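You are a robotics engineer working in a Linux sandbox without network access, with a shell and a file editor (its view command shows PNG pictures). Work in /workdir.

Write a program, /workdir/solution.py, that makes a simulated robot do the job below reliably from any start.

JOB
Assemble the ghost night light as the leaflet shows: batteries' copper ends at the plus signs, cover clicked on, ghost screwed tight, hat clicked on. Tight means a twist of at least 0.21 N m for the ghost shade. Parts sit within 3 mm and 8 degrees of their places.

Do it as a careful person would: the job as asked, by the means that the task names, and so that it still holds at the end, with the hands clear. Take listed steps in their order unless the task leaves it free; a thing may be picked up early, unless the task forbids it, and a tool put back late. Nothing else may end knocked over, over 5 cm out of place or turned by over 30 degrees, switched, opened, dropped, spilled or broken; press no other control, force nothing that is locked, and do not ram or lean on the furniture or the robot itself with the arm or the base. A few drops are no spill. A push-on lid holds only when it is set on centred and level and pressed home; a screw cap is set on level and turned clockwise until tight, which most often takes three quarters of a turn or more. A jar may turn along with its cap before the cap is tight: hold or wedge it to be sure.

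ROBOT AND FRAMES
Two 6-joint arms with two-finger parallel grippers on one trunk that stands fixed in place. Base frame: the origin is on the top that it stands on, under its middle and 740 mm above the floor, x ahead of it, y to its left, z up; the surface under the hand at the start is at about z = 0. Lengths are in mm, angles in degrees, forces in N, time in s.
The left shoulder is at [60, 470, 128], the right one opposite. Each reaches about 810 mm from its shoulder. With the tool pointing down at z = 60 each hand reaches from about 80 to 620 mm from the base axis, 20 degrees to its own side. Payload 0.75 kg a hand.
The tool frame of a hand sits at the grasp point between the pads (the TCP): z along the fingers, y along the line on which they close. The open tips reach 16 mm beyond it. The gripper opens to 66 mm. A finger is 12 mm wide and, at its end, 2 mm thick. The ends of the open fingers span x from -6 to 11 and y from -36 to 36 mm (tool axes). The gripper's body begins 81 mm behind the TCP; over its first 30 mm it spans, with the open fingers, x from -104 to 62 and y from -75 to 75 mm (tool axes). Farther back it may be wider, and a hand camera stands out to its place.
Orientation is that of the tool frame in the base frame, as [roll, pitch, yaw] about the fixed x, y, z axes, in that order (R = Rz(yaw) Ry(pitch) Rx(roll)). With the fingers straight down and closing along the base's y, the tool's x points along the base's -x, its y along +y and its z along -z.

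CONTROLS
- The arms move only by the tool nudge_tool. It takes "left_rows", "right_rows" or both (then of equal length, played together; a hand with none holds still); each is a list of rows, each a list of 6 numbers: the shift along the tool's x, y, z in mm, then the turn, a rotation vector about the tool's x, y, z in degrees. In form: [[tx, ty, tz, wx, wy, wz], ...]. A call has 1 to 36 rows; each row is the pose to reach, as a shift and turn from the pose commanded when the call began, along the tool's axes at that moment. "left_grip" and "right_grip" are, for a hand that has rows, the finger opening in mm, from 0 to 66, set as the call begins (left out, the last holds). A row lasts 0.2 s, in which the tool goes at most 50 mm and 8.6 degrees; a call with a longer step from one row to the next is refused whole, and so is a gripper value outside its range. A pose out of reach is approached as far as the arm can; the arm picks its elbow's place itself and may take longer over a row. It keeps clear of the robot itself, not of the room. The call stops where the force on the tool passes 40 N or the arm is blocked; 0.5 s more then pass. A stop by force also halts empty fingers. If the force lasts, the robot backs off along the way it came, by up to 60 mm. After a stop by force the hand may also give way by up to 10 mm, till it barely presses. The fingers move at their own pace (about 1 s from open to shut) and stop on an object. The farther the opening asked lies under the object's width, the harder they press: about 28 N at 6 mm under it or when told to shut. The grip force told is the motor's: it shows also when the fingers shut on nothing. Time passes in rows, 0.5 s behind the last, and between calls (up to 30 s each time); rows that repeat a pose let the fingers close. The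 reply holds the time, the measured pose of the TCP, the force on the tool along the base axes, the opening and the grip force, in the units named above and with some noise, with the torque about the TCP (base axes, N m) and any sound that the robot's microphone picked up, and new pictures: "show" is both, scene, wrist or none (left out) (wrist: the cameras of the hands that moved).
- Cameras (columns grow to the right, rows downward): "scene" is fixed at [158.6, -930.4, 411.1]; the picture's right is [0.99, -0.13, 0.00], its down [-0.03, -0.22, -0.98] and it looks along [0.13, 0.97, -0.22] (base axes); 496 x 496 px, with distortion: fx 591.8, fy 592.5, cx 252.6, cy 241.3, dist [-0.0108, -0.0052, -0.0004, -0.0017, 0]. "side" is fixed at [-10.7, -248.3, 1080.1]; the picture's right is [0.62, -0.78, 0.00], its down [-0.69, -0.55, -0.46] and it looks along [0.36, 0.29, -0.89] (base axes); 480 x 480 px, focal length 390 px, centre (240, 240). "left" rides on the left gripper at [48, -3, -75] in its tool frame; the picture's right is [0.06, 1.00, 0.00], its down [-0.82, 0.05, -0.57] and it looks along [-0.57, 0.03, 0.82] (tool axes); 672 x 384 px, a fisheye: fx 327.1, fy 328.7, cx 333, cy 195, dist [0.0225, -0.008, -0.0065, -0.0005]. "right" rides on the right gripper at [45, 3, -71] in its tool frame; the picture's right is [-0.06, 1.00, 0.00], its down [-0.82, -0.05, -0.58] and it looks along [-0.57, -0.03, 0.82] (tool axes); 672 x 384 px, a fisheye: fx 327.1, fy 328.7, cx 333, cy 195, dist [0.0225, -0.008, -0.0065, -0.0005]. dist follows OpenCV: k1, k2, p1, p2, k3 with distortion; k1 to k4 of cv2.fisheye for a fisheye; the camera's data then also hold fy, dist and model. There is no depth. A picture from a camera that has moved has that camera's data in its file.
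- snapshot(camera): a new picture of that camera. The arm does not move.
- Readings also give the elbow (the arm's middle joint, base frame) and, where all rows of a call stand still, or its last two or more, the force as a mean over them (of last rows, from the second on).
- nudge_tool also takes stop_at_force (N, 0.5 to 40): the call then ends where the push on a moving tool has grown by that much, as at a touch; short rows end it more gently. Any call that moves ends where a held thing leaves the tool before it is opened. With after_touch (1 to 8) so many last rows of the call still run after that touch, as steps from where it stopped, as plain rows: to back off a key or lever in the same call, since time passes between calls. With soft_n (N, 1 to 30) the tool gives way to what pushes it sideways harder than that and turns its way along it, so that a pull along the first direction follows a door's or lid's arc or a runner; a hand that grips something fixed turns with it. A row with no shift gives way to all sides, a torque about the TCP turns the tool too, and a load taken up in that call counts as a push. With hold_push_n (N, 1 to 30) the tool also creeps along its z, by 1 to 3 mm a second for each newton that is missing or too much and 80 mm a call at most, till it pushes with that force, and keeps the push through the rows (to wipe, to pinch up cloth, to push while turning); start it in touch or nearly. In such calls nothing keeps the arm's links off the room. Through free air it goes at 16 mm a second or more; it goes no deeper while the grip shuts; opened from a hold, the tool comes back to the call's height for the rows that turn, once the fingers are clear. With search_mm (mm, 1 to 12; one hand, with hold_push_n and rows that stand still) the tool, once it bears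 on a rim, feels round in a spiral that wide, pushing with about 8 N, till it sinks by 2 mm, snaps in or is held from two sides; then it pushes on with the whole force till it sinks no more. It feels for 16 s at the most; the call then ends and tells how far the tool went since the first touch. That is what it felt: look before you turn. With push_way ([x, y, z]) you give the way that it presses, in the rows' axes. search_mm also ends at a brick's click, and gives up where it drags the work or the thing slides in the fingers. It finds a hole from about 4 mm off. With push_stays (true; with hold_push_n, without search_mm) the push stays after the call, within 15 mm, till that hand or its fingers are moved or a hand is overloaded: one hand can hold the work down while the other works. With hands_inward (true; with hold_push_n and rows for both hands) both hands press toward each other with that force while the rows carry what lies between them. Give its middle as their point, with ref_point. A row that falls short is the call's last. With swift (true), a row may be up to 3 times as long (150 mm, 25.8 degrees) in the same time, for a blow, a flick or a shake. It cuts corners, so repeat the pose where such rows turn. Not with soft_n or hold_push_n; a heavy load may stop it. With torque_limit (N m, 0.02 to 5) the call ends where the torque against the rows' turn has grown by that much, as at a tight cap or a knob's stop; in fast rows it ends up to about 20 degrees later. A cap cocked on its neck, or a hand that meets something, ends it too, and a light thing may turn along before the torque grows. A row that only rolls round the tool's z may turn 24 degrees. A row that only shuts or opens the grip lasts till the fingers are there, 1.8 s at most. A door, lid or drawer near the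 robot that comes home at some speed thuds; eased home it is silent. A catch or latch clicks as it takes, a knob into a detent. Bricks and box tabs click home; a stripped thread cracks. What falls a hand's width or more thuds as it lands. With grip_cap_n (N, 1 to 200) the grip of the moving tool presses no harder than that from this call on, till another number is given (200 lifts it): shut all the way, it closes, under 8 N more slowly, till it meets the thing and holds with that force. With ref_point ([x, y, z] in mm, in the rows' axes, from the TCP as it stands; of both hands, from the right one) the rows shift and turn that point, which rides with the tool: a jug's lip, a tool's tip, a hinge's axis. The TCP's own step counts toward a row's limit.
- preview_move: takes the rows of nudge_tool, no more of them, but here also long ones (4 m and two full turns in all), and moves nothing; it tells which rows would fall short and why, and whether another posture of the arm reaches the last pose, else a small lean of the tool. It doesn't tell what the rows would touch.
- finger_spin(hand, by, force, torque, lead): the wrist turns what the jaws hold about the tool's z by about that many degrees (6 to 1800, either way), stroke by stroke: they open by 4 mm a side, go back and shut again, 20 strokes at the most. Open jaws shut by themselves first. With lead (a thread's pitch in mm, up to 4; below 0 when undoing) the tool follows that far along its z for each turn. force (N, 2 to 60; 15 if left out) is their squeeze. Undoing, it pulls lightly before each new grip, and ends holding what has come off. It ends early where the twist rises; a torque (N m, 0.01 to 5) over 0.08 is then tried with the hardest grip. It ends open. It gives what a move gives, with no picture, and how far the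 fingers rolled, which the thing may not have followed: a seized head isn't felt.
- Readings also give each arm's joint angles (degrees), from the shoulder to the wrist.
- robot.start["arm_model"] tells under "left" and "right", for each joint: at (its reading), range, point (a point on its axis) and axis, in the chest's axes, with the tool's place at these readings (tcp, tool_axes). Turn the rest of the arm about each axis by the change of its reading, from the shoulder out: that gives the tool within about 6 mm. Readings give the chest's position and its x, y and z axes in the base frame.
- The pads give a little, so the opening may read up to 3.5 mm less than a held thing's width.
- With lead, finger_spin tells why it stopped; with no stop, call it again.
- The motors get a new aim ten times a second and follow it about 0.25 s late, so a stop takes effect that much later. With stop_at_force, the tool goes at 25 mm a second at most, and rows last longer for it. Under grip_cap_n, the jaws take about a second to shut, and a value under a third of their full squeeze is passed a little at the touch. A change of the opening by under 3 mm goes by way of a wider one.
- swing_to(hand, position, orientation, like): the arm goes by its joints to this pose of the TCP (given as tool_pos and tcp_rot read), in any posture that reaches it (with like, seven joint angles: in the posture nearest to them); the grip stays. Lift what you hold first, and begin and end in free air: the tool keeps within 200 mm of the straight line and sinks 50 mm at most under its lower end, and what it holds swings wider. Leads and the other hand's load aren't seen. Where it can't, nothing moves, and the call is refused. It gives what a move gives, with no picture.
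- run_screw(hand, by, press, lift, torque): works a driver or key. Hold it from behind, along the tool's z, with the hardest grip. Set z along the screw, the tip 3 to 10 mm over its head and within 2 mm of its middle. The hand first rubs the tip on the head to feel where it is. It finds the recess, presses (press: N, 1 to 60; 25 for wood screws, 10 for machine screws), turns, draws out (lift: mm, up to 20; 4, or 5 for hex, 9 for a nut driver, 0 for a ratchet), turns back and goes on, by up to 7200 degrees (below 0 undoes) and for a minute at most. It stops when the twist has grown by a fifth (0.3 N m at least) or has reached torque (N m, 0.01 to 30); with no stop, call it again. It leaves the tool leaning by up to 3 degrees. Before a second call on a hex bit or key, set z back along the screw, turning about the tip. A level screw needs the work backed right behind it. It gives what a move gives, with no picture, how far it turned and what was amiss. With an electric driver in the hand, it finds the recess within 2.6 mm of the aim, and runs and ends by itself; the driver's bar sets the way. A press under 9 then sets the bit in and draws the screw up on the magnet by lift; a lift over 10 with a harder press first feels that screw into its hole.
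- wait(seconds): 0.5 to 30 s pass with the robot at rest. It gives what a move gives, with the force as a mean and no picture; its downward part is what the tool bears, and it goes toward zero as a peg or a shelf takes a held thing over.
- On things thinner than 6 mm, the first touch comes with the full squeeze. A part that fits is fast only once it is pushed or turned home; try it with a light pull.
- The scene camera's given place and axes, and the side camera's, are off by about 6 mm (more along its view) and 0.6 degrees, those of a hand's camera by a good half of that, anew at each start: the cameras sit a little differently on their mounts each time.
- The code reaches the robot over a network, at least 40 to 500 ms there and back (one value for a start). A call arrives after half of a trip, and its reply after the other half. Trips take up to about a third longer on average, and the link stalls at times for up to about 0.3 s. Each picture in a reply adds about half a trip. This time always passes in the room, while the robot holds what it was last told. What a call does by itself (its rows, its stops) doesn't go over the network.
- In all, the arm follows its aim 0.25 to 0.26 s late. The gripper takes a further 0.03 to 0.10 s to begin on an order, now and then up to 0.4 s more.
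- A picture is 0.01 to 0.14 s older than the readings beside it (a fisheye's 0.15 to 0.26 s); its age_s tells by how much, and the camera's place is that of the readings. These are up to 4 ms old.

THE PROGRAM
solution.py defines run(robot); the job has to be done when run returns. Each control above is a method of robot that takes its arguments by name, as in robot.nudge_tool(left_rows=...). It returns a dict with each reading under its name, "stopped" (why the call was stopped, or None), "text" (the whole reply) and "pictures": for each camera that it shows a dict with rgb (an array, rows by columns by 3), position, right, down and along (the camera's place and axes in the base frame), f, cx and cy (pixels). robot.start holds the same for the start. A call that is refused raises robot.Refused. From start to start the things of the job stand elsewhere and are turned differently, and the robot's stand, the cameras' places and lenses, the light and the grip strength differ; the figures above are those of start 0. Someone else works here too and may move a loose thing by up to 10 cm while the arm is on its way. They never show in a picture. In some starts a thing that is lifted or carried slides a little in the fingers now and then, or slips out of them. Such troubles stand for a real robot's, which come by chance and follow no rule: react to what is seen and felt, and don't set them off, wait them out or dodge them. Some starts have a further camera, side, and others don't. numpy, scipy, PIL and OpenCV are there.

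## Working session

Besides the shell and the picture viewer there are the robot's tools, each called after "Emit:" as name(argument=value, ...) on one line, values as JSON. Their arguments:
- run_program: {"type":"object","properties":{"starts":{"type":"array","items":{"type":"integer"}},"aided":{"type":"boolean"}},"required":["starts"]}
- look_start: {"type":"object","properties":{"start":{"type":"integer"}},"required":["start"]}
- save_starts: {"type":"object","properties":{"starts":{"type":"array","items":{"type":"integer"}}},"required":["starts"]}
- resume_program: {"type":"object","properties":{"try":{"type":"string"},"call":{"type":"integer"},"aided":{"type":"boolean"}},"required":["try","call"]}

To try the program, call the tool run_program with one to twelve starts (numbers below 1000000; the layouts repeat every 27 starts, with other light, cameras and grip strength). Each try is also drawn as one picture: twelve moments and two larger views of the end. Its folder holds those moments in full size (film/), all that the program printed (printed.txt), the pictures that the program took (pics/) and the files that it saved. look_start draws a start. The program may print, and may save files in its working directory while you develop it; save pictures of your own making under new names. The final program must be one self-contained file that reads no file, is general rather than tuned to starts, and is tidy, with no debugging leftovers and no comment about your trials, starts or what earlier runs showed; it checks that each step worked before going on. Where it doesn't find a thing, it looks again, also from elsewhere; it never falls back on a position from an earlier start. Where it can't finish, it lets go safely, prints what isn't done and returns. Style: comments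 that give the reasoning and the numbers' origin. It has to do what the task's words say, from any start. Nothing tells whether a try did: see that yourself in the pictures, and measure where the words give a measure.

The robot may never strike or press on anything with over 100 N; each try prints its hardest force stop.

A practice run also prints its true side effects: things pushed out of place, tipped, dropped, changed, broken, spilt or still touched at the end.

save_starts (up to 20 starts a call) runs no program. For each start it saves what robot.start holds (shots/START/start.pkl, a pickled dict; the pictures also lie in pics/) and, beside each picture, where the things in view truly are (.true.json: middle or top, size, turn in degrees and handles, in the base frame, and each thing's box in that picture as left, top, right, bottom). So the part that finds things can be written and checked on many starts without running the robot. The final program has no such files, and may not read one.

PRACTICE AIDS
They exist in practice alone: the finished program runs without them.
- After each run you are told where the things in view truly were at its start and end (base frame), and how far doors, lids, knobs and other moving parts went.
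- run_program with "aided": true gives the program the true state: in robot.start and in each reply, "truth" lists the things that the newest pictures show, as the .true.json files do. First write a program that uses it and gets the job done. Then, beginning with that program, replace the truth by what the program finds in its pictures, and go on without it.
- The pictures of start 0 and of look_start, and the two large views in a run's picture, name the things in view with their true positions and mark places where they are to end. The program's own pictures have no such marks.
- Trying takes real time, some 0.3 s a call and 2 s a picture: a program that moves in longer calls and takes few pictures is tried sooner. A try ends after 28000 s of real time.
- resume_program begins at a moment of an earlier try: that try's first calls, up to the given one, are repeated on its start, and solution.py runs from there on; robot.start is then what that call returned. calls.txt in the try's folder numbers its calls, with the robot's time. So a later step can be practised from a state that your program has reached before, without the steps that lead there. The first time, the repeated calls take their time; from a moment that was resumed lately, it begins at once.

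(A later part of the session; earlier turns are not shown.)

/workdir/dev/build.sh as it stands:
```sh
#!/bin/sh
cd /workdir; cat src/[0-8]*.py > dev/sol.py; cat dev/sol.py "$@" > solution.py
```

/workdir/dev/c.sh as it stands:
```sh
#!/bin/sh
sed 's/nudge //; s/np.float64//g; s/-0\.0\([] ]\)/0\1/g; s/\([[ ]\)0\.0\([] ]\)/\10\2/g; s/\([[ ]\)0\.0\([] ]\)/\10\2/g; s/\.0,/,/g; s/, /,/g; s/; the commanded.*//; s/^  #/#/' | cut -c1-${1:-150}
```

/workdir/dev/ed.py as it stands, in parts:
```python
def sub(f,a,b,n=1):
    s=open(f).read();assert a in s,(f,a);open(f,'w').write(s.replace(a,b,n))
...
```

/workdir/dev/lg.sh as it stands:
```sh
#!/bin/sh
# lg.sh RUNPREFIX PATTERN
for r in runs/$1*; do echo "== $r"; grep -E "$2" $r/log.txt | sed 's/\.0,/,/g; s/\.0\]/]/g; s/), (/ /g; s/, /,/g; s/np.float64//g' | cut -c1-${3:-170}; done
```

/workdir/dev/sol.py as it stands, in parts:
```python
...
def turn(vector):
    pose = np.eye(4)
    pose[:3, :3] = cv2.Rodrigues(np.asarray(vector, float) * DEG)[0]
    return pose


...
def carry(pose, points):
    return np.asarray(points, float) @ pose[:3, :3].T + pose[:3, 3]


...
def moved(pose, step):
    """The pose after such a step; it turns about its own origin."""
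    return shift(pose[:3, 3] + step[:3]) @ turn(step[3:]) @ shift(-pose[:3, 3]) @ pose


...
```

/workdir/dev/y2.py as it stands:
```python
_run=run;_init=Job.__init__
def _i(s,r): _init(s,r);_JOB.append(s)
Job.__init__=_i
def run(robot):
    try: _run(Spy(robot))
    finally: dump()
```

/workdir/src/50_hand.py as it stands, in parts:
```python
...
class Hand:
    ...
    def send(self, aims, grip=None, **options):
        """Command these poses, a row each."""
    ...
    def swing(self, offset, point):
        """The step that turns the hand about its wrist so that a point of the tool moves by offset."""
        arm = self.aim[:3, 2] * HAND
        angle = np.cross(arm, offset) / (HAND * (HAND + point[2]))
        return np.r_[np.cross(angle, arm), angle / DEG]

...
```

```bash
cd /workdir && ls src dev keep && wc -l src/*.py && grep -n "def stir" -A48 src/*.py | cut -d- -f3- | head -90; grep -n "def seat_cover" -A60 src/*.py | cut -d- -f3- | head -90
```

```text
dev:
agr.py
aimlag.py
bdrop.py
bstat.py
build.sh
bz.py
bz2.py
c.sh
cal1.pkl
cal2.pkl
cal5.pkl
calib5.py
cam.py
cov.py
drop.py
drops.py
ed.py
fingerfit.py
gr.py
jac.py
jl.py
kin.py
lg.sh
lowstat.py
lp.py
mkstate.py
mont.py
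off.py
only.py
ov.py
pop.py
rest.py
runpics.py
seq.py
shapefit.py
sol.py
srch.py
state.py
summ.py
t.py
tight.py
trace.py
tri.py
twstat.py
views.py
x1.py
x2.py
x3.py
x4.py
x5.py
x6.py
x7.py
x8.py
x9.py
xlib.py
y1.py
y2.py
y3.py
z1.py
z2.py
zs.py

keep:
v1.py
v2.py
v3.py

src:
00_head.py
10_geometry.py
20_shapes.py
25_models.py
30_picture.py
40_kin.py
50_hand.py
60_parts.py
65_bench.py
68_grasp.py
70_job.py
80_run.py
    9 src/00_head.py
   93 src/10_geometry.py
  106 src/20_shapes.py
  104 src/25_models.py
  189 src/30_picture.py
  134 src/40_kin.py
  218 src/50_hand.py
  124 src/60_parts.py
  191 src/65_bench.py
   90 src/68_grasp.py
  398 src/70_job.py
   20 src/80_run.py
 1676 total
src/50_hand.py:182:    def stir(self, goal, point):
        """Swing a point of the tool in widening circles round where goal has it, till it sinks to goal's
        height (known to about 1 mm) or has been 4 mm out on all sides. While it bears on something, the
        soft joints take up about 3.5 mm of the radius and let the middle drift, which is made good each turn."""
        start, misses = self.aim, [self.miss(goal, point)[:3]]
        middle = np.zeros(3)
        for radius in np.arange(3, 10):
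            middle += np.mean(misses[-4:], 0) * (1, 1, 0)
            for quarter in np.arange(0, 360, 30).reshape(4, 3):
                if self.snapped or misses[-1][2] > -1.2:
                    return
                offsets = [middle + carry(turn(Z * angle), X * radius) for angle in quarter]
                self.send([moved(start, self.swing(offset, point)) for offset in offsets])
                misses.append(self.miss(goal, point)[:3])
            if np.ptp(misses[-4:], 0)[:2].min() > 7:
                break
        self.send([moved(start, self.swing(middle, point))] * 2)

    def roll(self, angle, pace, lead=0.0, **options):
        """Turn about the tool's z, clockwise as seen from above, going in by `lead` mm a turn."""
        angles = np.r_[np.linspace(0, angle, int(np.ceil(abs(angle) / pace)) + 1)[1:], angle]
        self.send([self.aim @ shift(0, 0, lead * part / 360) @ turn(Z * part) for part in angles], **options)

    def grip(self, opening, force=200):
        """Set the fingers; they take up to 1.4 s."""
        self.send([self.aim] * 5, grip=opening, grip_cap_n=force)
        return self.opening


def park_right_arm(robot):
    """The job takes one hand; the other goes to its own side if it stands over the work."""
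    start = read_pose(robot.start, "right")
    if start[1, 3] > -300:
        poses = between(start, tool_pose((320, -420, 240), 0), 45)
        robot.nudge_tool(right_rows=[to_step(inv(start) @ pose).tolist() for pose in poses[:36]])


src/70_job.py:183:    def seat_cover(self, seat, push):
        """If the cover's plug catches on the rim, stir it. If it is in and doesn't snap, the jaws
        hold it askew: open them, and press on its plate with their tips."""
        hand = self.hand
        self.lower(seat, 4)
        hand.stir(self.tool_for(seat), self.held[:3, 3])
        if not self.lower(seat, push) and self.height_over(seat) < 2.5:
            hand.ease_off(0)
            hand.grip(55)
            if not (hand.snapped or hand.press(push + 6)):
                hand.ease_off()
                hand.grip(0)

    def snap_in(self, seat, push):
        """Press the part home, or lift it off again. The snaps take about half of the `push` allowed."""
        hand = self.hand
        hand.snapped = False
        (self.seat_cover if self.kind is COVER else self.lower)(seat, push)
        # A pull would lift a battery in its clips.
        hand.ease_off(0 if self.kind is BATTERY else 7)
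        if not hand.snapped:
            hand.back_out(hand.pose, 25)
        return hand.snapped

    def seen_in(self, kind, seat):
        bench = self.bench
        for view in [None] + BASE_VIEWS:
            picture = bench.view((*bench.base[:2, 3], CROSSING_HEIGHT + 30), *view[1:]) if view else self.hand.look()
            pose = spot(picture, kind.shape, bench.base @ seat, 10, (3, 3, 0.1, 0.1, 0.1, kind.spread[5]))
            if pose is not None and apart(pose, bench.base @ seat) < 3:
                return True
        return False

    def leave_in(self, seat, opening):
        """Let go of the part, and count it as fitted if it is seen in its seat or was heard to snap in and stay."""
        self.let_go(opening)
        if not (self.seen_in(self.kind, seat) or self.hand.snapped):
            raise Trouble(f"the {self.kind.name} doesn't sit in its place")
        self.bench.fitted.append((self.kind, seat))
        self.last_seen = None

    # The steps

    def insert_battery(self):
        self.fetch(BATTERY)
        bed = len(self.bench.fitted)
        seat = shift((-BED_X, BED_X)[bed], 0, BATTERY_SEAT) @ turn(Z * 90 * self.bench.plus_ends[bed])
        # A battery's roll is of no account: take the one that leaves the jaws level.
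        across = Y * np.sign(self.held[1, 1])
        self.held = moved(self.held, np.r_[0, 0, 0, np.cross(self.held[:3, 1], across) / DEG])
        # The bed's slanting contacts take it from 3 mm toward plus to 2 mm toward minus: each try aims anew.
        aim = self.easiest([seat @ shift(X * (0.6, -1, 2)[self.attempt % 3])])
        self.hover(aim, (48, 32, 20))
        if not self.snap_in(aim, 17):
            # If it is held too deep, the fingertips reach the floor first: so every other try takes it afresh.
            if self.attempt % 2:
                self.set_down()
            raise Trouble("the battery didn't snap in")
        self.leave_in(seat, 20)

    def close_cover(self):
```

```bash
cd /workdir && dev/build.sh dev/trace.py dev/y2.py && wc -l solution.py && sed -n 240,398p src/70_job.py
```

```text
1760 solution.py
            raise Trouble("the battery didn't snap in")
        self.leave_in(seat, 20)

    def close_cover(self):
        """The cover looks square, but the plug under it is oblong: each try is a quarter turn on."""
        self.fetch(COVER)
        seat = self.easiest([raised(turn(Z * yaw), COVER_SEAT) for yaw in (0, 180)])
        self.hover(seat, (42, 26, 14))
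        if not self.snap_in(seat, 14):
            self.held = self.held @ turn(Z * 90)
            raise Trouble("the cover didn't snap on")
        self.hand.popped = False
        self.leave_in(seat, 55)
        self.bench.shape = CLOSED_SHAPE
        self.bench.sight_base(self.hand.look())

    def set_ghost(self):
        self.fetch(GHOST)
        seat = self.easiest([raised(turn(Z * yaw), GHOST_LOOSE) for yaw in range(0, 360, 15)])
        self.hover(seat, (45, 29, 17))
        # The neck goes 6 mm into the ghost before the threads meet. It sinks the last bit by itself, and so sits level.
        self.hand.snapped = False
        self.lower(seat, 5, till=2.5)
        self.hand.ease_off()
        if self.height_over(seat) > 4.5:
            self.hand.back_out(self.hand.pose, 25)
            raise Trouble("the ghost didn't go over the neck")
        self.leave_in(seat, WIDE_OPEN)

    @property
    def wrist(self):
        """The last joint's angle: it falls as the hand turns clockwise."""
        return joints_for(self.hand.reading)[5]

    def twist(self, angle, pace, torque):
        """Turn the ghost on, following its thread. True if the twist rose to `torque`."""
        hand = self.hand
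        height, before = hand.aim[2, 3], self.wrist
        with suppress(Stopped):
            hand.roll(min(angle, joints_for(hand.aim)[5] + STROKE_END), pace, THREAD_PITCH, torque_limit=torque)
        # The last joint's friction adds up to 0.08 N m to the reading.
        risen = "torque" in (hand.reply["stopped"] or "") or hand.reply["left_moment"][2] > torque + 0.08
        # The torque counts from a call's start, so leave the wrist slack. A stop also drops the push: renew it.
        slack = hand.aim @ turn(Z * (joints_for(hand.aim)[5] - self.wrist - 0.5))
        hand.send([at_height(slack, height - THREAD_PITCH * (before - self.wrist) / 360)] * 2)
        self.turned += before - self.wrist
        self.bench.fitted[-1] = GHOST, self.bench.fitted[-1][1] @ screwed(self.wrist - before)
        return risen

    def reach_round_ghost(self):
        """The grasp on the thread's axis with which a stroke begins. The camera's errors turn
        with the hand, so they drop out of the mean of two looks half a turn apart."""
        hand = self.hand
        self.last_seen = self.bench.base @ self.bench.fitted[-1][1]
        heading = bearing(self.last_seen[:3, 3] - SHOULDER) + STROKE_END - 3

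        def over(pose, back):
            return tool_pose(pose[:3, 3] + Z * (GHOST.grip_height + back), heading - 180)

        self.bench.cross_to(over(self.last_seen, 58), grip=WIDE_OPEN)
        for back in (25, 2):
            hand.approach(over(self.watch(15), back))
        place = self.watch(8)[:3, 3]
        hand.roll(-180, 15)
        return tool_pose((place + self.watch(12)[:3, 3]) / 2 + Z * GHOST.grip_height, heading)

    def tighten(self):
        """True if the ghost came tight within this stroke. Some 7 N of push keep the cover in its
        snap under the twist. The turn is slow, as a stop comes 0.15 s late, and past where it is due
        it goes in short steps. A rise 15 degrees before that may be the joints' doing, and has to come twice."""
        hand, rises = self.hand, 0
        hand.press(7)
        while rises < 2 and self.wrist > 12 - STROKE_END:
            risen = self.twist(np.clip(FREE_RUN + 32 - self.turned, 10, 43), 1.25, TIGHT)
            rises = rises + 1 + (self.turned > FREE_RUN + 15) if risen else 0
        hand.ease_off(0)
        return rises >= 2

    def screw_ghost(self):
        """The free run takes three strokes of the wrist and the tightening one; the rest are spare."""
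        hand, bench, stops, tight = self.hand, self.bench, 0, False
        grasp = self.reach_round_ghost()
        for _ in range(8):
            free = self.turned < FREE_RUN - 10 and stops < 2
            hand.align(grasp, 0.4)
            # In a light grip the ghost keeps its own axis; a firm one would lever the cover out of its snap.
            if not GHOST.widths[0] < hand.grip(0, 8 if free else 200) < GHOST.widths[1]:
                break
            if free:
                stops += self.twist(FREE_RUN - self.turned, 8, 0.15)
            else:
                tight = self.tighten()
            if tight or hand.popped:
                break
            hand.grip(WIDE_OPEN)
            hand.roll(joints_for(hand.aim)[5] - STROKE_END, 20)
        self.let_go(WIDE_OPEN)
        if not tight:
            raise Trouble("the ghost didn't come tight")
        self.last_seen = bench.base @ bench.fitted[-1][1]
        if self.turned < FREE_RUN and self.watch(15, (8, 8, 5, 2, 2, 10))[2, 3] > GHOST_SEAT + 3:
            raise Trouble("the ghost jams short of its seat")
        bench.fitted[-1] = GHOST, level(bench.fitted[-1][1], GHOST_SEAT)
        self.last_seen = None

    def latch_cover(self):
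        """If the cover was heard to pop out of its snap, press it home again with the fingertips,
        on a corner of its plate. The hand leans, so that its body stays over the ghost and the hat."""
        hand, bench = self.hand, self.bench
        if not hand.popped or bench.shape is not CLOSED_SHAPE or self.holding():
            return
        print("The cover popped out of its snap: pressing it home again.")
        on_corner = tool_pose((-42, 0, GHOST_SEAT), 0, 36) @ shift(-7, 0, -TIP)
        corners = [bench.base @ turn(Z * heading) @ on_corner for heading in (-135, -45, 45, 135)]
        corners = [goal for goal in corners if reachable(goal) and np.allclose(goal, within_reach(goal))]
        for goal in sorted(corners, key=lambda goal: abs(joints_for(goal)[3])):
            bench.cross_to(goal @ shift(0, 0, -70), grip=0)
            for back in (30, 10):
                hand.approach(goal @ shift(0, 0, -back))
            hand.align(goal, 1.5)
            hand.popped = not hand.press(16)
            hand.back_out(hand.pose, 10)
            hand.travel(goal @ shift(0, 0, -70))
            if not hand.popped:
                return
        hand.popped = False
        print("Not sure that the cover is clicked on: a pop was heard, and no snap since.")

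    def put_hat(self):
        self.fetch(HAT)
        seat = self.easiest([raised(turn(Z * yaw), GHOST_SEAT + HAT_ON_GHOST) for yaw in range(0, 360, 15)])
        # The hat catches on the ghost's knob from about 1.3 mm off: each further try aims a little to another side.
        aim = shift(carry(turn(Z * 137 * self.attempt), X * 1.2 * bool(self.attempt))) @ seat
        self.hover(aim, (45, 29, 17))
        if not self.snap_in(aim, 8):
            raise Trouble("the hat didn't snap on")
        self.leave_in(seat, 38)

    def persist(self, name, step):
        """Try a step till it works out, but don't keep running into something."""
        self.attempt = 0
        while True:
            try:
                self.latch_cover()
                return step()
            except (Trouble, Stopped) as why:
                self.attempt += 1
                if self.attempt == 10 or self.hand.knocks > 2:
                    raise Stuck(why) from why
                print(f"Not yet done ({name}): {why}. Trying again.")

    def withdraw(self):
        """Put down what is still held, and take the hand clear of the work."""
        with suppress(Stopped):
            if self.holding():
                self.set_down()
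        with suppress(Stopped):
            self.bench.cross_to(tool_pose(*LOOKOUTS[0]), grip=WIDE_OPEN)
```

Emit:
run_program(starts=[70,73,48,61], aided=true)

```text
start 70: the program ran to its end; ended at 449 s after 323 calls; force stops 0; side effects: none; picture: runs/058_start70/film.png
truly, at the start (base frame, mm): green battery middle [129.0, 163.0, 7.0], turned 51.0 degrees; green battery middle [390.0, 308.0, 7.0], turned -27.0 degrees; bulb cover middle [310.0, 397.0, 11.0], turned 2.0 degrees; ghost shade middle [361.0, 73.0, 48.0], turned 150.0 degrees; witch hat middle [205.0, 127.0, 23.0], turned -71.0 degrees; square potion bottle middle [341.0, -92.0, 35.0], turned -115.0 degrees; six-sided potion bottle middle [261.0, -137.0, 35.0], turned -75.0 degrees; round potion bottle middle [416.0, -132.0, 35.0], turned -70.0 degrees; night light base middle [361.0, 183.0, 15.0], turned -90.0 degrees; oval potion bottle middle [261.0, -212.0, 35.0], turned -110.0 degrees; potion stand middle [366.0, -297.0, 10.0], turned -90.0 degrees; pumpkin stopper middle [261.0, -315.0, 26.0], turned -90.0 degrees; leaflet middle [633.0, 184.0, 133.0], turned -82.0 degrees; eyeball stopper middle [261.0, -360.0, 25.0], turned -90.0 degrees
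truly, at the end (base frame, mm): green battery middle [346.0, 183.0, 17.0], turned -90.0 degrees; green battery middle [376.0, 183.0, 18.0], turned -91.0 degrees; bulb cover middle [360.0, 183.0, 36.0], turned -90.0 degrees; ghost shade middle [360.0, 183.0, 82.0], turned 177.0 degrees; witch hat middle [360.0, 183.0, 146.0], turned -38.0 degrees; eyeball stopper middle [261.0, -360.0, 25.0], turned -90.0 degrees; pumpkin stopper middle [261.0, -315.0, 26.0], turned -90.0 degrees; potion stand middle [366.0, -297.0, 10.0], turned -90.0 degrees; night light base middle [360.0, 183.0, 15.0], turned -90.0 degrees; oval potion bottle middle [261.0, -212.0, 35.0], turned -110.0 degrees; leaflet middle [633.0, 184.0, 133.0], turned -82.0 degrees; six-sided potion bottle middle [261.0, -137.0, 35.0], turned -75.0 degrees; round potion bottle middle [416.0, -132.0, 35.0], turned -70.0 degrees; leaflet middle [645.0, -297.0, 133.0], turned -90.0 degrees; square potion bottle middle [341.0, -92.0, 35.0], turned -115.0 degrees
Not yet done (cover clicked on): the cover didn't snap on. Trying again.

start 73: the program ran to its end; ended at 397 s after 274 calls; force stops 0; side effects: none; picture: runs/058_start73/film.png
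truly, at the start (base frame, mm): green battery middle [377.0, 304.0, 7.0], turned -54.0 degrees; green battery middle [492.0, 223.0, 7.0], turned -11.0 degrees; bulb cover middle [456.0, 431.0, 11.0], turned 127.0 degrees; ghost shade middle [375.0, 36.0, 48.0], turned 129.0 degrees; witch hat middle [149.0, 176.0, 23.0], turned -98.0 degrees; eyeball stopper middle [261.0, -359.0, 25.0], turned -90.0 degrees; potion stand middle [366.0, -297.0, 10.0], turned -90.0 degrees; pumpkin stopper middle [261.0, -315.0, 26.0], turned -90.0 degrees; leaflet middle [645.0, -297.0, 133.0], turned -90.0 degrees; night light base middle [361.0, 183.0, 15.0], turned -90.0 degrees; oval potion bottle middle [261.0, -212.0, 35.0], turned -110.0 degrees; round potion bottle middle [416.0, -132.0, 35.0], turned -70.0 degrees; six-sided potion bottle middle [261.0, -137.0, 35.0], turned -75.0 degrees; square potion bottle middle [341.0, -92.0, 35.0], turned -115.0 degrees; leaflet middle [637.0, 181.0, 133.0], turned -90.0 degrees
truly, at the end (base frame, mm): green battery middle [375.0, 183.0, 17.0], turned -90.0 degrees; green battery middle [346.0, 183.0, 17.0], turned -90.0 degrees; bulb cover middle [360.0, 183.0, 36.0], turned -90.0 degrees; ghost shade middle [360.0, 183.0, 82.0], turned 140.0 degrees; witch hat middle [360.0, 183.0, 146.0], turned -69.0 degrees; eyeball stopper middle [261.0, -359.0, 25.0], turned -90.0 degrees; potion stand middle [366.0, -297.0, 10.0], turned -90.0 degrees; pumpkin stopper middle [261.0, -315.0, 26.0], turned -90.0 degrees; night light base middle [360.0, 183.0, 15.0], turned -90.0 degrees; leaflet middle [645.0, -297.0, 133.0], turned -90.0 degrees; leaflet middle [637.0, 181.0, 133.0], turned -90.0 degrees; oval potion bottle middle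 [261.0, -212.0, 35.0], turned -110.0 degrees; round potion bottle middle [416.0, -132.0, 35.0], turned -70.0 degrees; six-sided potion bottle middle [261.0, -137.0, 35.0], turned -75.0 degrees; square potion bottle middle [341.0, -92.0, 35.0], turned -115.0 degrees

start 48: the program ran to its end; ended at 528 s after 328 calls; force stops 0; side effects: none; picture: runs/058_start48/film.png
truly, at the start (base frame, mm): green battery middle [150.0, 134.0, 7.0], turned -167.0 degrees; green battery middle [280.0, 390.0, 7.0], turned -44.0 degrees; bulb cover middle [378.0, 345.0, 11.0], turned -96.0 degrees; ghost shade middle [400.0, 46.0, 48.0], turned 15.0 degrees; witch hat middle [299.0, -7.0, 23.0], turned -94.0 degrees; potion stand middle [316.0, -297.0, 10.0], turned -90.0 degrees; eyeball stopper middle [211.0, -359.0, 25.0], turned -90.0 degrees; leaflet middle [595.0, -297.0, 133.0], turned -90.0 degrees; pumpkin stopper middle [211.0, -315.0, 26.0], turned -90.0 degrees; night light base middle [311.0, 183.0, 15.0], turned -90.0 degrees; oval potion bottle middle [211.0, -212.0, 35.0], turned -110.0 degrees; round potion bottle middle [366.0, -132.0, 35.0], turned -70.0 degrees; leaflet middle [625.0, 153.0, 133.0], turned -91.0 degrees; six-sided potion bottle middle [211.0, -137.0, 35.0], turned -75.0 degrees; square potion bottle middle [291.0, -92.0, 35.0], turned -115.0 degrees
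truly, at the end (base frame, mm): green battery middle [296.0, 184.0, 17.0], turned -91.0 degrees; green battery middle [326.0, 184.0, 17.0], turned -91.0 degrees; bulb cover middle [311.0, 184.0, 36.0], turned -90.0 degrees; ghost shade middle [311.0, 184.0, 82.0], turned 22.0 degrees; witch hat middle [311.0, 184.0, 146.0], turned -75.0 degrees; potion stand middle [316.0, -297.0, 10.0], turned -90.0 degrees; eyeball stopper middle [211.0, -359.0, 25.0], turned -90.0 degrees; leaflet middle [595.0, -297.0, 133.0], turned -90.0 degrees; pumpkin stopper middle [211.0, -315.0, 26.0], turned -90.0 degrees; night light base middle [311.0, 184.0, 15.0], turned -90.0 degrees; leaflet middle [625.0, 153.0, 133.0], turned -91.0 degrees; oval potion bottle middle [211.0, -212.0, 35.0], turned -110.0 degrees; round potion bottle middle [366.0, -132.0, 35.0], turned -70.0 degrees; six-sided potion bottle middle [211.0, -137.0, 35.0], turned -75.0 degrees; square potion bottle middle [291.0, -92.0, 35.0], turned -115.0 degrees
Not yet done (cover clicked on): the cover didn't snap on. Trying again.

start 61: the program ran to its end; ended at 482 s after 295 calls; force stops 0; side effects: none; picture: runs/058_start61/film.png
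truly, at the start (base frame, mm): green battery middle [504.0, 324.0, 7.0], turned 85.0 degrees; green battery middle [275.0, 258.0, 7.0], turned 135.0 degrees; bulb cover middle [416.0, 368.0, 11.0], turned 159.0 degrees; ghost shade middle [471.0, 114.0, 48.0], turned -157.0 degrees; witch hat middle [183.0, 69.0, 23.0], turned -67.0 degrees; eyeball stopper middle [261.0, -309.0, 25.0], turned -90.0 degrees; potion stand middle [366.0, -247.0, 10.0], turned -90.0 degrees; pumpkin stopper middle [261.0, -265.0, 26.0], turned -90.0 degrees; leaflet middle [645.0, -247.0, 133.0], turned -90.0 degrees; night light base middle [361.0, 233.0, 15.0], turned -90.0 degrees; oval potion bottle middle [261.0, -162.0, 35.0], turned -110.0 degrees; round potion bottle middle [416.0, -82.0, 35.0], turned -70.0 degrees; six-sided potion bottle middle [261.0, -87.0, 35.0], turned -75.0 degrees; leaflet middle [650.0, 308.0, 133.0], turned -85.0 degrees
truly, at the end (base frame, mm): green battery middle [345.0, 233.0, 18.0], turned -91.0 degrees; green battery middle [375.0, 233.0, 16.0], turned -90.0 degrees; bulb cover middle [360.0, 233.0, 36.0], turned -90.0 degrees; ghost shade middle [360.0, 233.0, 82.0], turned -2.0 degrees; witch hat middle [360.0, 233.0, 146.0], turned -37.0 degrees; night light base middle [360.0, 233.0, 15.0], turned -90.0 degrees; eyeball stopper middle [261.0, -309.0, 25.0], turned -90.0 degrees; potion stand middle [366.0, -247.0, 10.0], turned -90.0 degrees; pumpkin stopper middle [261.0, -265.0, 26.0], turned -90.0 degrees; leaflet middle [650.0, 308.0, 133.0], turned -85.0 degrees; leaflet middle [645.0, -247.0, 133.0], turned -90.0 degrees; oval potion bottle middle [261.0, -162.0, 35.0], turned -110.0 degrees; round potion bottle middle [416.0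, -82.0, 35.0], turned -70.0 degrees; six-sided potion bottle middle [261.0, -87.0, 35.0], turned -75.0 degrees
Not yet done (first battery in): the battery isn't where it was. Trying again.
```

```bash
cd /workdir && ls runs | tail -5 && dev/lg.sh 058 'TROUBLE|Not yet|UNSEEN|pop|twist True' 170
```

```text
057_start70
058_start48
058_start61
058_start70
058_start73
== runs/058_start48
TROUBLE in close_cover the cover didn't snap on
twist True ((33.56139667715547),1.25,0.265) False 713.03 [([312,182,36],-90,0 [312,182,82],22,0)]
== runs/058_start61
TROUBLE in fetch the battery isn't where it was
twist True ((32.760282593949796),1.25,0.265) False 712.27 [([361,233,36],-90,0 [361,233,82],-2,0)]
== runs/058_start70
TROUBLE in close_cover the cover didn't snap on
twist True ((32.637917651419684),1.25,0.265) False 709.84 [([361,183,36],-90,0 [361,183,82],176,0)]
== runs/058_start73
twist True ((32.77806975386011),1.25,0.265) False 715.09 [([362,182,36],-90,0 [362,182,82],140,0)]
```

```bash
cd /workdir && cat dev/seq.py | head -30; ./py dev/seq.py runs/058_start48 cover 60 2>&1 | dev/c.sh 170 | head -70
```

```text
# seq.py RUN KIND : the part's believed offset from its seat and the force, through each lowering
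from t import *
import re
for r in sorted(glob.glob('runs/%s*'%sys.argv[1])):
    A=pickle.load(open(r+'/states.pkl','rb'));L=open(r+'/log.txt').read().split('\n');print(r)
    for i,l in enumerate(L):
        if l.startswith('LOWER '+sys.argv[2]):
            j=i-1
            while L[j].startswith('  #'): j-=1
            out=[];low=99
            for k in L[j+1:i]:
                n=int(re.search(r'#(\d+)',k).group(1));p=np.array(re.search(r'@ \[(.*?)\]',k).group(1).split(),float);F=eval(re.search(r'F (\[.*?\])',k).group(1))
                S=A[n];c=Calibration();vars(c).update(S['cal']);R=S['hand'].get('reading')
                if R is None: R=S['hand']['aim'].copy();R[:3,3]=p
                T=inv(c.base@S['bench']['play'])@c.true(R)@A[n-1]['job']['held']
                row=np.array(re.search(r'nudge \[(.*?)\]',k).group(1).split(),float)
                if row[2]<-1: break
                out.append('%.1f,%.1f,%.1f:%d%s%s'%(*T[:3,3],F[2],'*'*('snap' in k),'~'*int(abs(row[2])<.7)))
            print(' ',l.split()[2][0],' '.join(out[-int(sys.argv[3]):]))
```

```bash
cd /workdir && ./py dev/seq.py 058 cover 30 2>&1 | cut -c1-700; grep -n "LOWER cover" runs/058_start*/log.txt | dev/c.sh 260
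```

```text
runs/058_start48
  F -0.3,-0.4,29.8:9~ 0.7,-1.2,29.7:14~ 1.2,-0.1,29.7:6~ -0.1,1.5,29.6:7~ -1.2,0.5,29.8:10~ 1.2,-1.8,29.7:13~ 1.0,1.4,29.7:6~ -1.8,3.5,29.9:5~ -2.5,0.1,30.0:8~ 0.1,-2.9,29.5:10~ 2.2,2.1,29.5:5~ -1.3,3.9,29.6:7~ -2.2,-1.9,29.2:14~ 0.7,-3.5,29.2:12~ 2.8,3.4,29.3:5~ -2.1,5.5,29.3:6~ -3.7,-1.4,29.2:8~ 0.8,-4.8,29.0:13~ 3.4,3.5,28.5:5~ -2.0,5.9,28.7:7~ -3.9,-3.8,28.6:8~ 1.9,-5.6,28.3:7~ 0.4,-4.3,28.6:3~ 0.1,-4.3,28.6:6 -0.1,-4.4,28.4:10 -0.1,-4.6,28.2:15 0.2,-5.1,27.1:14 0.5,-5.0,26.6:17 1.2,-5.1,25.9:19 1.5,-5.1,25.8:22
  T 0.8,-2.8,42.1:5 0.5,-2.2,40.9:4 1.0,-0.8,38.7:3 -0.7,0.9,36.9:4 -0.6,1.0,35.3:6 -0.5,-0.1,32.4:4 -0.9,0.3,31.4:5 -0.3,-0.0,30.1:5 -0.1,-0.5,28.9:11 -0.4,0.3,25.9:4*~
runs/058_start61
  T -0.4,-1.1,40.8:5 -0.1,0.2,38.2:7 0.0,0.4,35.9:5 0.2,0.1,34.0:5 -0.1,0.7,31.3:4 0.4,0.0,29.7:5 0.0,0.2,27.9:6 0.4,-0.1,26.8:9 0.5,-0.2,25.9:13*
runs/058_start70
  F -0.4,-0.7,38.2:5 -0.1,1.1,35.4:5 -0.2,0.7,34.0:4 0.2,0.0,31.7:4 0.8,-0.8,30.3:7 0.7,-0.8,30.1:11 0.9,-0.3,30.1:8~ -0.1,0.6,30.4:6~ -0.3,0.2,30.4:11~ 0.3,-0.1,30.2:12~ 0.3,0.4,30.3:6~ -1.9,1.3,30.2:7~ -2.4,0.4,30.2:12~ -0.6,-0.6,30.0:11~ 0.8,-0.7,30.2:8~ -2.7,1.9,30.1:5~ -2.6,0.0,29.9:12~ 3.0,-2.3,29.8:9~ 2.5,0.6,30.0:7~ -3.0,3.6,29.7:5~ -2.6,-1.7,29.4:13~ 3.2,-3.1,29.4:9~ 3.1,3.0,29.3:6~ -4.6,4.3,29.8:6~ -4.4,-2.6,29.7:12~ 3.3,-3.9,29.2:9~ -0.1,-0.2,28.9:4~ -0.2,-0.1,28.9:7 -0.2,-0.2,28.8:11 0.0,-0.4,28.6:19
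  T -0.9,0.0,45.6:1 -0.5,-0.5,45.4:1 0.7,-1.5,45.3:3 0.8,0.3,43.8:2 -0.6,-0.5,42.8:4 0.3,-0.4,42.2:4 -0.4,-0.3,40.8:4 0.2,-0.9,39.4:5 1.2,0.4,38.3:4 -0.3,-0.2,36.6:4 -0.7,0.6,34.7:5 -0.3,0.2,32.3:5 0.3,-0.5,30.2:6 0.6,-0.8,29.9:10 0.7,-0.4,29.8:9~ 0.2,-0.3,29.8:10~ 0.1,-0.7,29.8:7~ 1.4,-1.5,29.8:13~ -0.1,2.1,29.8:4~ -3.8,2.5,28.4:2~ -3.4,-0.1,28.3:6~ -1.2,-0.1,27.0:5~ -1.2,-0.1,26.9:10 -1.2,-0.2,26.7:14 -1.2,0.0,26.4:16 -1.3,0.4,25.8:17*
runs/058_start73
  T 0.5,-0.9,40.3:4 -0.5,0.5,37.3:4 -0.1,0.1,35.4:4 0.2,0.1,33.1:4 0.4,-0.2,31.7:5 0.1,0.0,29.7:4 0.1,-0.2,27.9:4 -0.3,0.3,26.7:5 0.1,0.4,26.1:9*
runs/058_start48/log.txt:200:LOWER cover False [-2.1 -3.6 26.9 -0.1 0.7 -1.0] [([310,179,65.0],180,4),([311,184,15.0],-90,0)]
runs/058_start48/log.txt:222:LOWER cover True [-0.3 0.6 0 0.9 0.3 -0.1] [([312,183,37.0],-90,1),([312,183,16.0],-90,1)]
runs/058_start61/log.txt:184:LOWER cover True [-0.3 0.5 0 0.2 0.1 0.3] [([360,234,36.0],-90,0),([360,234,15.0],-90,0)]
runs/058_start70/log.txt:185:LOWER cover False [-1.8 0.6 27.4 1.0 1.1 -0.3] [([361,183,65.0],1,1),([361,183,15.0],-90,0)]
runs/058_start70/log.txt:223:LOWER cover True [-1.5 0.6 0 -1.0 -1.2 -0.2] [([362,182,36.0],-90,0),([362,182,15.0],-90,0)]
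runs/058_start73/log.txt:169:LOWER cover True [-0.5 0.8 0 -0.1 0.5 0] [([361,184,37.0],-89,0),([361,183,15.0],-90,0)]
```

```bash
cd /workdir && sed -n 178,226p runs/058_start48/log.txt | dev/c.sh 250; sed -n 150,182p src/70_job.py
```

```text
#151 t235 [0 0.1 2.0 0 0 0]  @ [313.6 180.3 53.0] F [1,-5,14] M [-2,24,12] g 39.20  
#152 t236 [0 0.1 2.0 0 0 0]  @ [313.9 180.4 52.5] F [1,-4,17] M [-10,11,8] g 39.20  
#153 t237 [0 0.1 2.0 0 0 0]  @ [314.6 180.3 51.8] F [-1,0,19] M [-17,-7,6] g 39.20  
#154 t238 [0 0.1 2.0 0 0 0]  @ [314.9 180.3 51.7] F [-2,0,22] M [-1,1,6] g 39.20  
#155 t240 [0 -0.4 -8.6 0 0 0]  @ [314.7 180.5 52.1] F [-5,2,5] M [-68,-66,-1] g 39.20  
#156 t242 [0 0 0 0 0 0] {'grip_cap_n': 200,'left_grip': 55.0} @ [312.3 183.4 52.4] F [-4,4,10] M [-37,-27,4] g 55.10  
#157 t243 [0 0.1 2.0 0 0 0]  @ [312.5 183.4 52.4] F [-4,4,13] M [0,4,6] g 55.10  
#158 t244 [0 0.1 2.0 0 0 0]  @ [312.9 183.2 52.4] F [-5,3,16] M [3,3,3] g 54.80  
#159 t246 [0 0.1 2.0 0 0 0]  @ [313.6 182.4 52.2] F [-3,1,20] M [1,2,5] g 54.80  
#160 t247 [0 0.1 2.0 0 0 0]  @ [314.4 182.1 52.0] F [-3,0,23] M [5,-16,0] g 54.40  
#161 t248 [0 0.1 2.0 0 0 0]  @ [314.6 181.8 51.9] F [-5,2,24] M [2,-22,-2] g 54.00  
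#162 t249 [0 0.1 2.0 0 0 0]  @ [315.0 181.2 51.5] F [-4,3,30] M [-9,-25,-4] g 53.60  
#163 t251 [0.1 -0.7 -16.0 0 0 0]  @ [313.0 183.9 52.7] F [-5,5,4] M [-52,-38,4] g 55.90  
#164 t253 [0 0 0 0 0 0] {'grip_cap_n': 200,'left_grip': 0.0} @ [312.8 181.2 52.8] F [1,-4,4] M [-16,-15,-11] g 39.60  
#165 t254 [0 -0.1 -2.8 0 0 0]  @ [312.6 181.3 53.1] F [-4,1,-1] M [-57,-46,-9] g 39.60  
#166 t255 [0 -0.2 -4.0 0 0 0]  @ [311.6 181.3 54.4] F [-3,-3,-4] M [-62,-52,-17] g 39.60  
#167 t256 [0.5 0.7 -4.0 -0.2 0.1 -0.1]  @ [310.9 181.8 56.3] F [-1,-3,-5] M [-65,-27,-22] g 39.60  
#168 t258 [0.5 1.6 -4.0 -0.5 0.1 -0.2]  @ [312.9 185.2 57.5] F [0,1,-4] M [-37,-16,3] g 39.60  
#169 t259 [-3.4 1.9 -4.1 -1.3 -0.9 0.5]  @ [313.8 183.4 57.9] F [9,-10,-3] M [29,19,-3] g 39.60  
#170 t260 [-2.5 0.3 -4.0 -0.1 -0.7 0.7]  @ [312.3 181.0 61.0] F [5,-6,-6] M [-12,-23,-2] g 39.60  
#171 t261 [0.3 0.1 -4.0 0 0.1 -0.2]  @ [311.1 182.2 62.5] F [0,0,-9] M [-32,-24,-3] g 39.60  
#172 t263 [-0.3 -0.1 -15.7 0 0 0]  @ [311.2 181.9 78.7] F [1,-1,-9] M [-31,-25,-3] g 39.60  
LOWER cover False [-2.1 -3.6 26.9 -0.1 0.7 -1.0] [([310,179,65.0],180,4),([311,184,15.0],-90,0)]
TROUBLE in close_cover the cover didn't snap on
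FETCHED cover [-0.2 0.1 -26.7 0.3 0 -144.6] [([310,179,65.0],180,4)]
#173 t267 [5.2 -2.3 -3.1 0.7 2.0 -90.8]  @ [312.0 188.5 82.1] F [-1,-1,-7] M [-25,-32,-9] g 39.60  
spot 34 COVER [1.3 -0.5 1.3 -1.3 -3.4 0.8] z 57.64 m 0.85 s 0.72 
base 34 False [0.3 -0.1 0 0 0 0.1] 1.00 0.05
held [1.1 0.5 -25.4 5.2 -0.3 -143.6] [317.5 186.4 70.8] [([311,186,68.0],-89,3)]
#175 t269 [-3.0 -2.1 5.5 1.9 2.1 0.6]  @ [314.2 184.1 88.6] F [-9,10,-2] M [-27,-32,-6] g 39.60  
spot 35 COVER [0 0 0 0.3 -0.2 -0.1] z 63.99 m 0.89 s 0.71 
base 35 False [0.3 -0.1 0 0 0 0.1] 1.00 0.07
held [1.1 0.5 -25.3 5.3 0.2 -143.7] [319.4 181.7 77.2] [([313,181,74.0],-90,2)]
#177 t271 [-0.2 1.1 24.0 0.2 1.9 0.1]  @ [314.7 182.7 67.0] F [2,-2,5] M [34,22,-1] g 39.60  
#178 t272 [1.5 1.2 2.0 -0.3 0.5 0.1]  @ [314.5 183.1 65.8] F [0,-1,4] M [-1,3,3] g 39.60  
#179 t274 [1.2 1.1 2.0 -0.3 0.4 0.1]  @ [315.0 184.3 63.6] F [-1,1,3] M [-15,-13,6] g 39.60  
#180 t275 [0.9 0.1 2.0 0 0.3 0]  @ [313.5 185.9 61.9] F [1,-2,4] M [-4,-3,4] g 39.60  
#181 t276 [-0.8 -0.2 2.0 0.1 -0.2 -0.1]  @ [313.5 186.1 60.2] F [0,1,6] M [28,29,-1] g 39.60  
#182 t277 [-0.9 -0.4 2.0 0.1 -0.2 -0.1]  @ [313.6 185.1 57.3] F [3,-4,4] M [33,23,-4] g 39.60  
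#183 t278 [-0.4 0.2 2.0 0 0 -0.1]  @ [313.2 185.5 56.3] F [2,-1,5] M [26,34,-3] g 39.60  
#184 t280 [-0.8 0.2 2.0 0 -0.2 -0.1]  @ [313.7 185.2 55.0] F [0,0,5] M [23,29,-4] g 39.60  
#185 t281 [-0.3 0.1 2.0 0 0 0]  @ [313.9 184.7 53.8] F [0,-1,11] M [13,21,-18] g 39.60  
#186 t282 [0.7 3.0 0 -0.9 0.2 0]  @ [313.5 185.3 50.8] F [-1,-2,4] M [-41,28,9] g 39.60  {'heard': 'snap'}
#187 t284 [0.3 0 -2.9 0 0 0]  @ [313.4 185.8 50.9] F [-4,2,-3] M [-78,-9,5] g 39.60  
LOWER cover True [-0.3 0.6 0 0.9 0.3 -0.1] [([312,183,37.0],-90,1),([312,183,16.0],-90,1)]
#188 t286 [0 0 0 0 0 0] {'grip_cap_n': 200,'left_grip': 55.0} @ [313.1 185.4 51.0] F [-1,2,-1] M [-1,-14,-2] g 54.40  
#189 t287 [0.5 0.4 -4.0 -0.1 0 0]  @ [313.1 190.2 51.6] F [-5,4,-4] M [-36,-21,5] g 54.40  
#190 t288 [-2.3 -3.5 -4.3 0.7 -1.0 0.1]  @ [313.0 188.4 52.3] F [1,0,-4] M [12,11,-3] g 54.40  
#191 t290 [-1.5 -2.0 -4.0 0.5 -0.5 0.2]  @ [314.2 185.5 54.3] F [-1,1,-6] M [-18,-28,-3] g 54.40  
        return self.bench.base @ seat @ inv(self.held)

    def easiest(self, seats):
        """Of seats that come to the same, the one that suits the wrist best. A battery held more than
        9 mm off its middle would bring the fingers down on its clips, so it is taken afresh."""
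        seats = [seat for seat in seats if reachable(self.tool_for(seat)) and tilt_of(self.tool_for(seat)) > 145]
        if not seats or (self.kind is BATTERY and abs(self.held[0, 3]) > 9):
            self.set_down()
            raise Trouble(f"the {self.kind.name} can't be brought to its place as it is held")
        return min(seats, key=lambda seat: norm(joints_for(self.tool_for(seat))[[3, 5]] * (3, 1)))

    def hover(self, seat, heights):
        """Bring the part down over its seat, looking again at each height. At the last one it is still
        a few mm clear of the rim, neck or knob below."""
        self.carry_to(raised(self.tool_for(seat), heights[0]))
        for height in heights[1:]:
            self.inspect()
            self.hand.approach(raised(self.tool_for(seat), height))

    def height_over(self, seat):
        return (self.hand.pose @ self.held)[2, 3] - seat[2, 3]

    def lower(self, seat, push, till=-12.0):
        """Go down in small steps till the part snaps in, bears `push` N or is `till` mm over
        its seat. True if it snapped."""
        hand = self.hand
        while not hand.snapped and self.height_over(seat) > till and hand.push < push and hand.lag < 16:
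            # Once the part bears on something, steering would only build up a push to the side.
            # A battery brushes its contacts with up to 7 N.
            free = self.height_over(seat) > 4 and hand.push < (8 if self.kind is BATTERY else 4)
            hand.nudge(hand.steering(self.tool_for(seat), self.held[:3, 3]) * 0.8 * free + (0, 0, -2, 0, 0, 0))
        return hand.snapped
```

```bash
cd /workdir && cat > /tmp/e.py <<'EOF'
import sys; sys.path.insert(0,'dev')
from ed import *
sub('src/50_hand.py', """        self.send([moved(start, self.swing(middle, point))] * 2)
""", """        # Friction would stop a straight way back short of the middle; an inward spiral ends on it.
        offsets = [middle + carry(turn(Z * angle), X * radius * (1 - angle / 720)) for angle in range(0, 721, 40)]
        self.send([moved(start, self.swing(offset, point)) for offset in offsets])
""")
EOF
cat dev/ed.py | head -20; ./py /tmp/e.py; sed -n 182,203p src/50_hand.py; awk 'length>120' src/*.py; dev/build.sh dev/trace.py dev/y2.py
```

```text
def sub(f,a,b,n=1):
    s=open(f).read();assert a in s,(f,a);open(f,'w').write(s.replace(a,b,n))
def redef(f,name,new,indent='    '):
    """replace a def (with decorators kept) by new text"""
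    import re
    s=open(f).read();m=re.search(r'^%sdef %s\(.*?\n(?=\n*(?:%s[^\s]|[^\s]|\Z))'%(indent,name,indent),s,re.S|re.M);assert m,name
    open(f,'w').write(s[:m.start()]+new+s[m.end():])
    def stir(self, goal, point):
        """Swing a point of the tool in widening circles round where goal has it, till it sinks to goal's
        height (known to about 1 mm) or has been 4 mm out on all sides. While it bears on something, the
        soft joints take up about 3.5 mm of the radius and let the middle drift, which is made good each turn."""
        start, misses = self.aim, [self.miss(goal, point)[:3]]
        middle = np.zeros(3)
        for radius in np.arange(3, 10):
            middle += np.mean(misses[-4:], 0) * (1, 1, 0)
            for quarter in np.arange(0, 360, 30).reshape(4, 3):
                if self.snapped or misses[-1][2] > -1.2:
                    return
                offsets = [middle + carry(turn(Z * angle), X * radius) for angle in quarter]
                self.send([moved(start, self.swing(offset, point)) for offset in offsets])
                misses.append(self.miss(goal, point)[:3])
            if np.ptp(misses[-4:], 0)[:2].min() > 7:
                break
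        # Friction would stop a straight way back short of the middle; an inward spiral ends on it.
        offsets = [middle + carry(turn(Z * angle), X * radius * (1 - angle / 720)) for angle in range(0, 721, 40)]
        self.send([moved(start, self.swing(offset, point)) for offset in offsets])

    def roll(self, angle, pace, lead=0.0, **options):
        """Turn about the tool's z, clockwise as seen from above, going in by `lead` mm a turn."""
```

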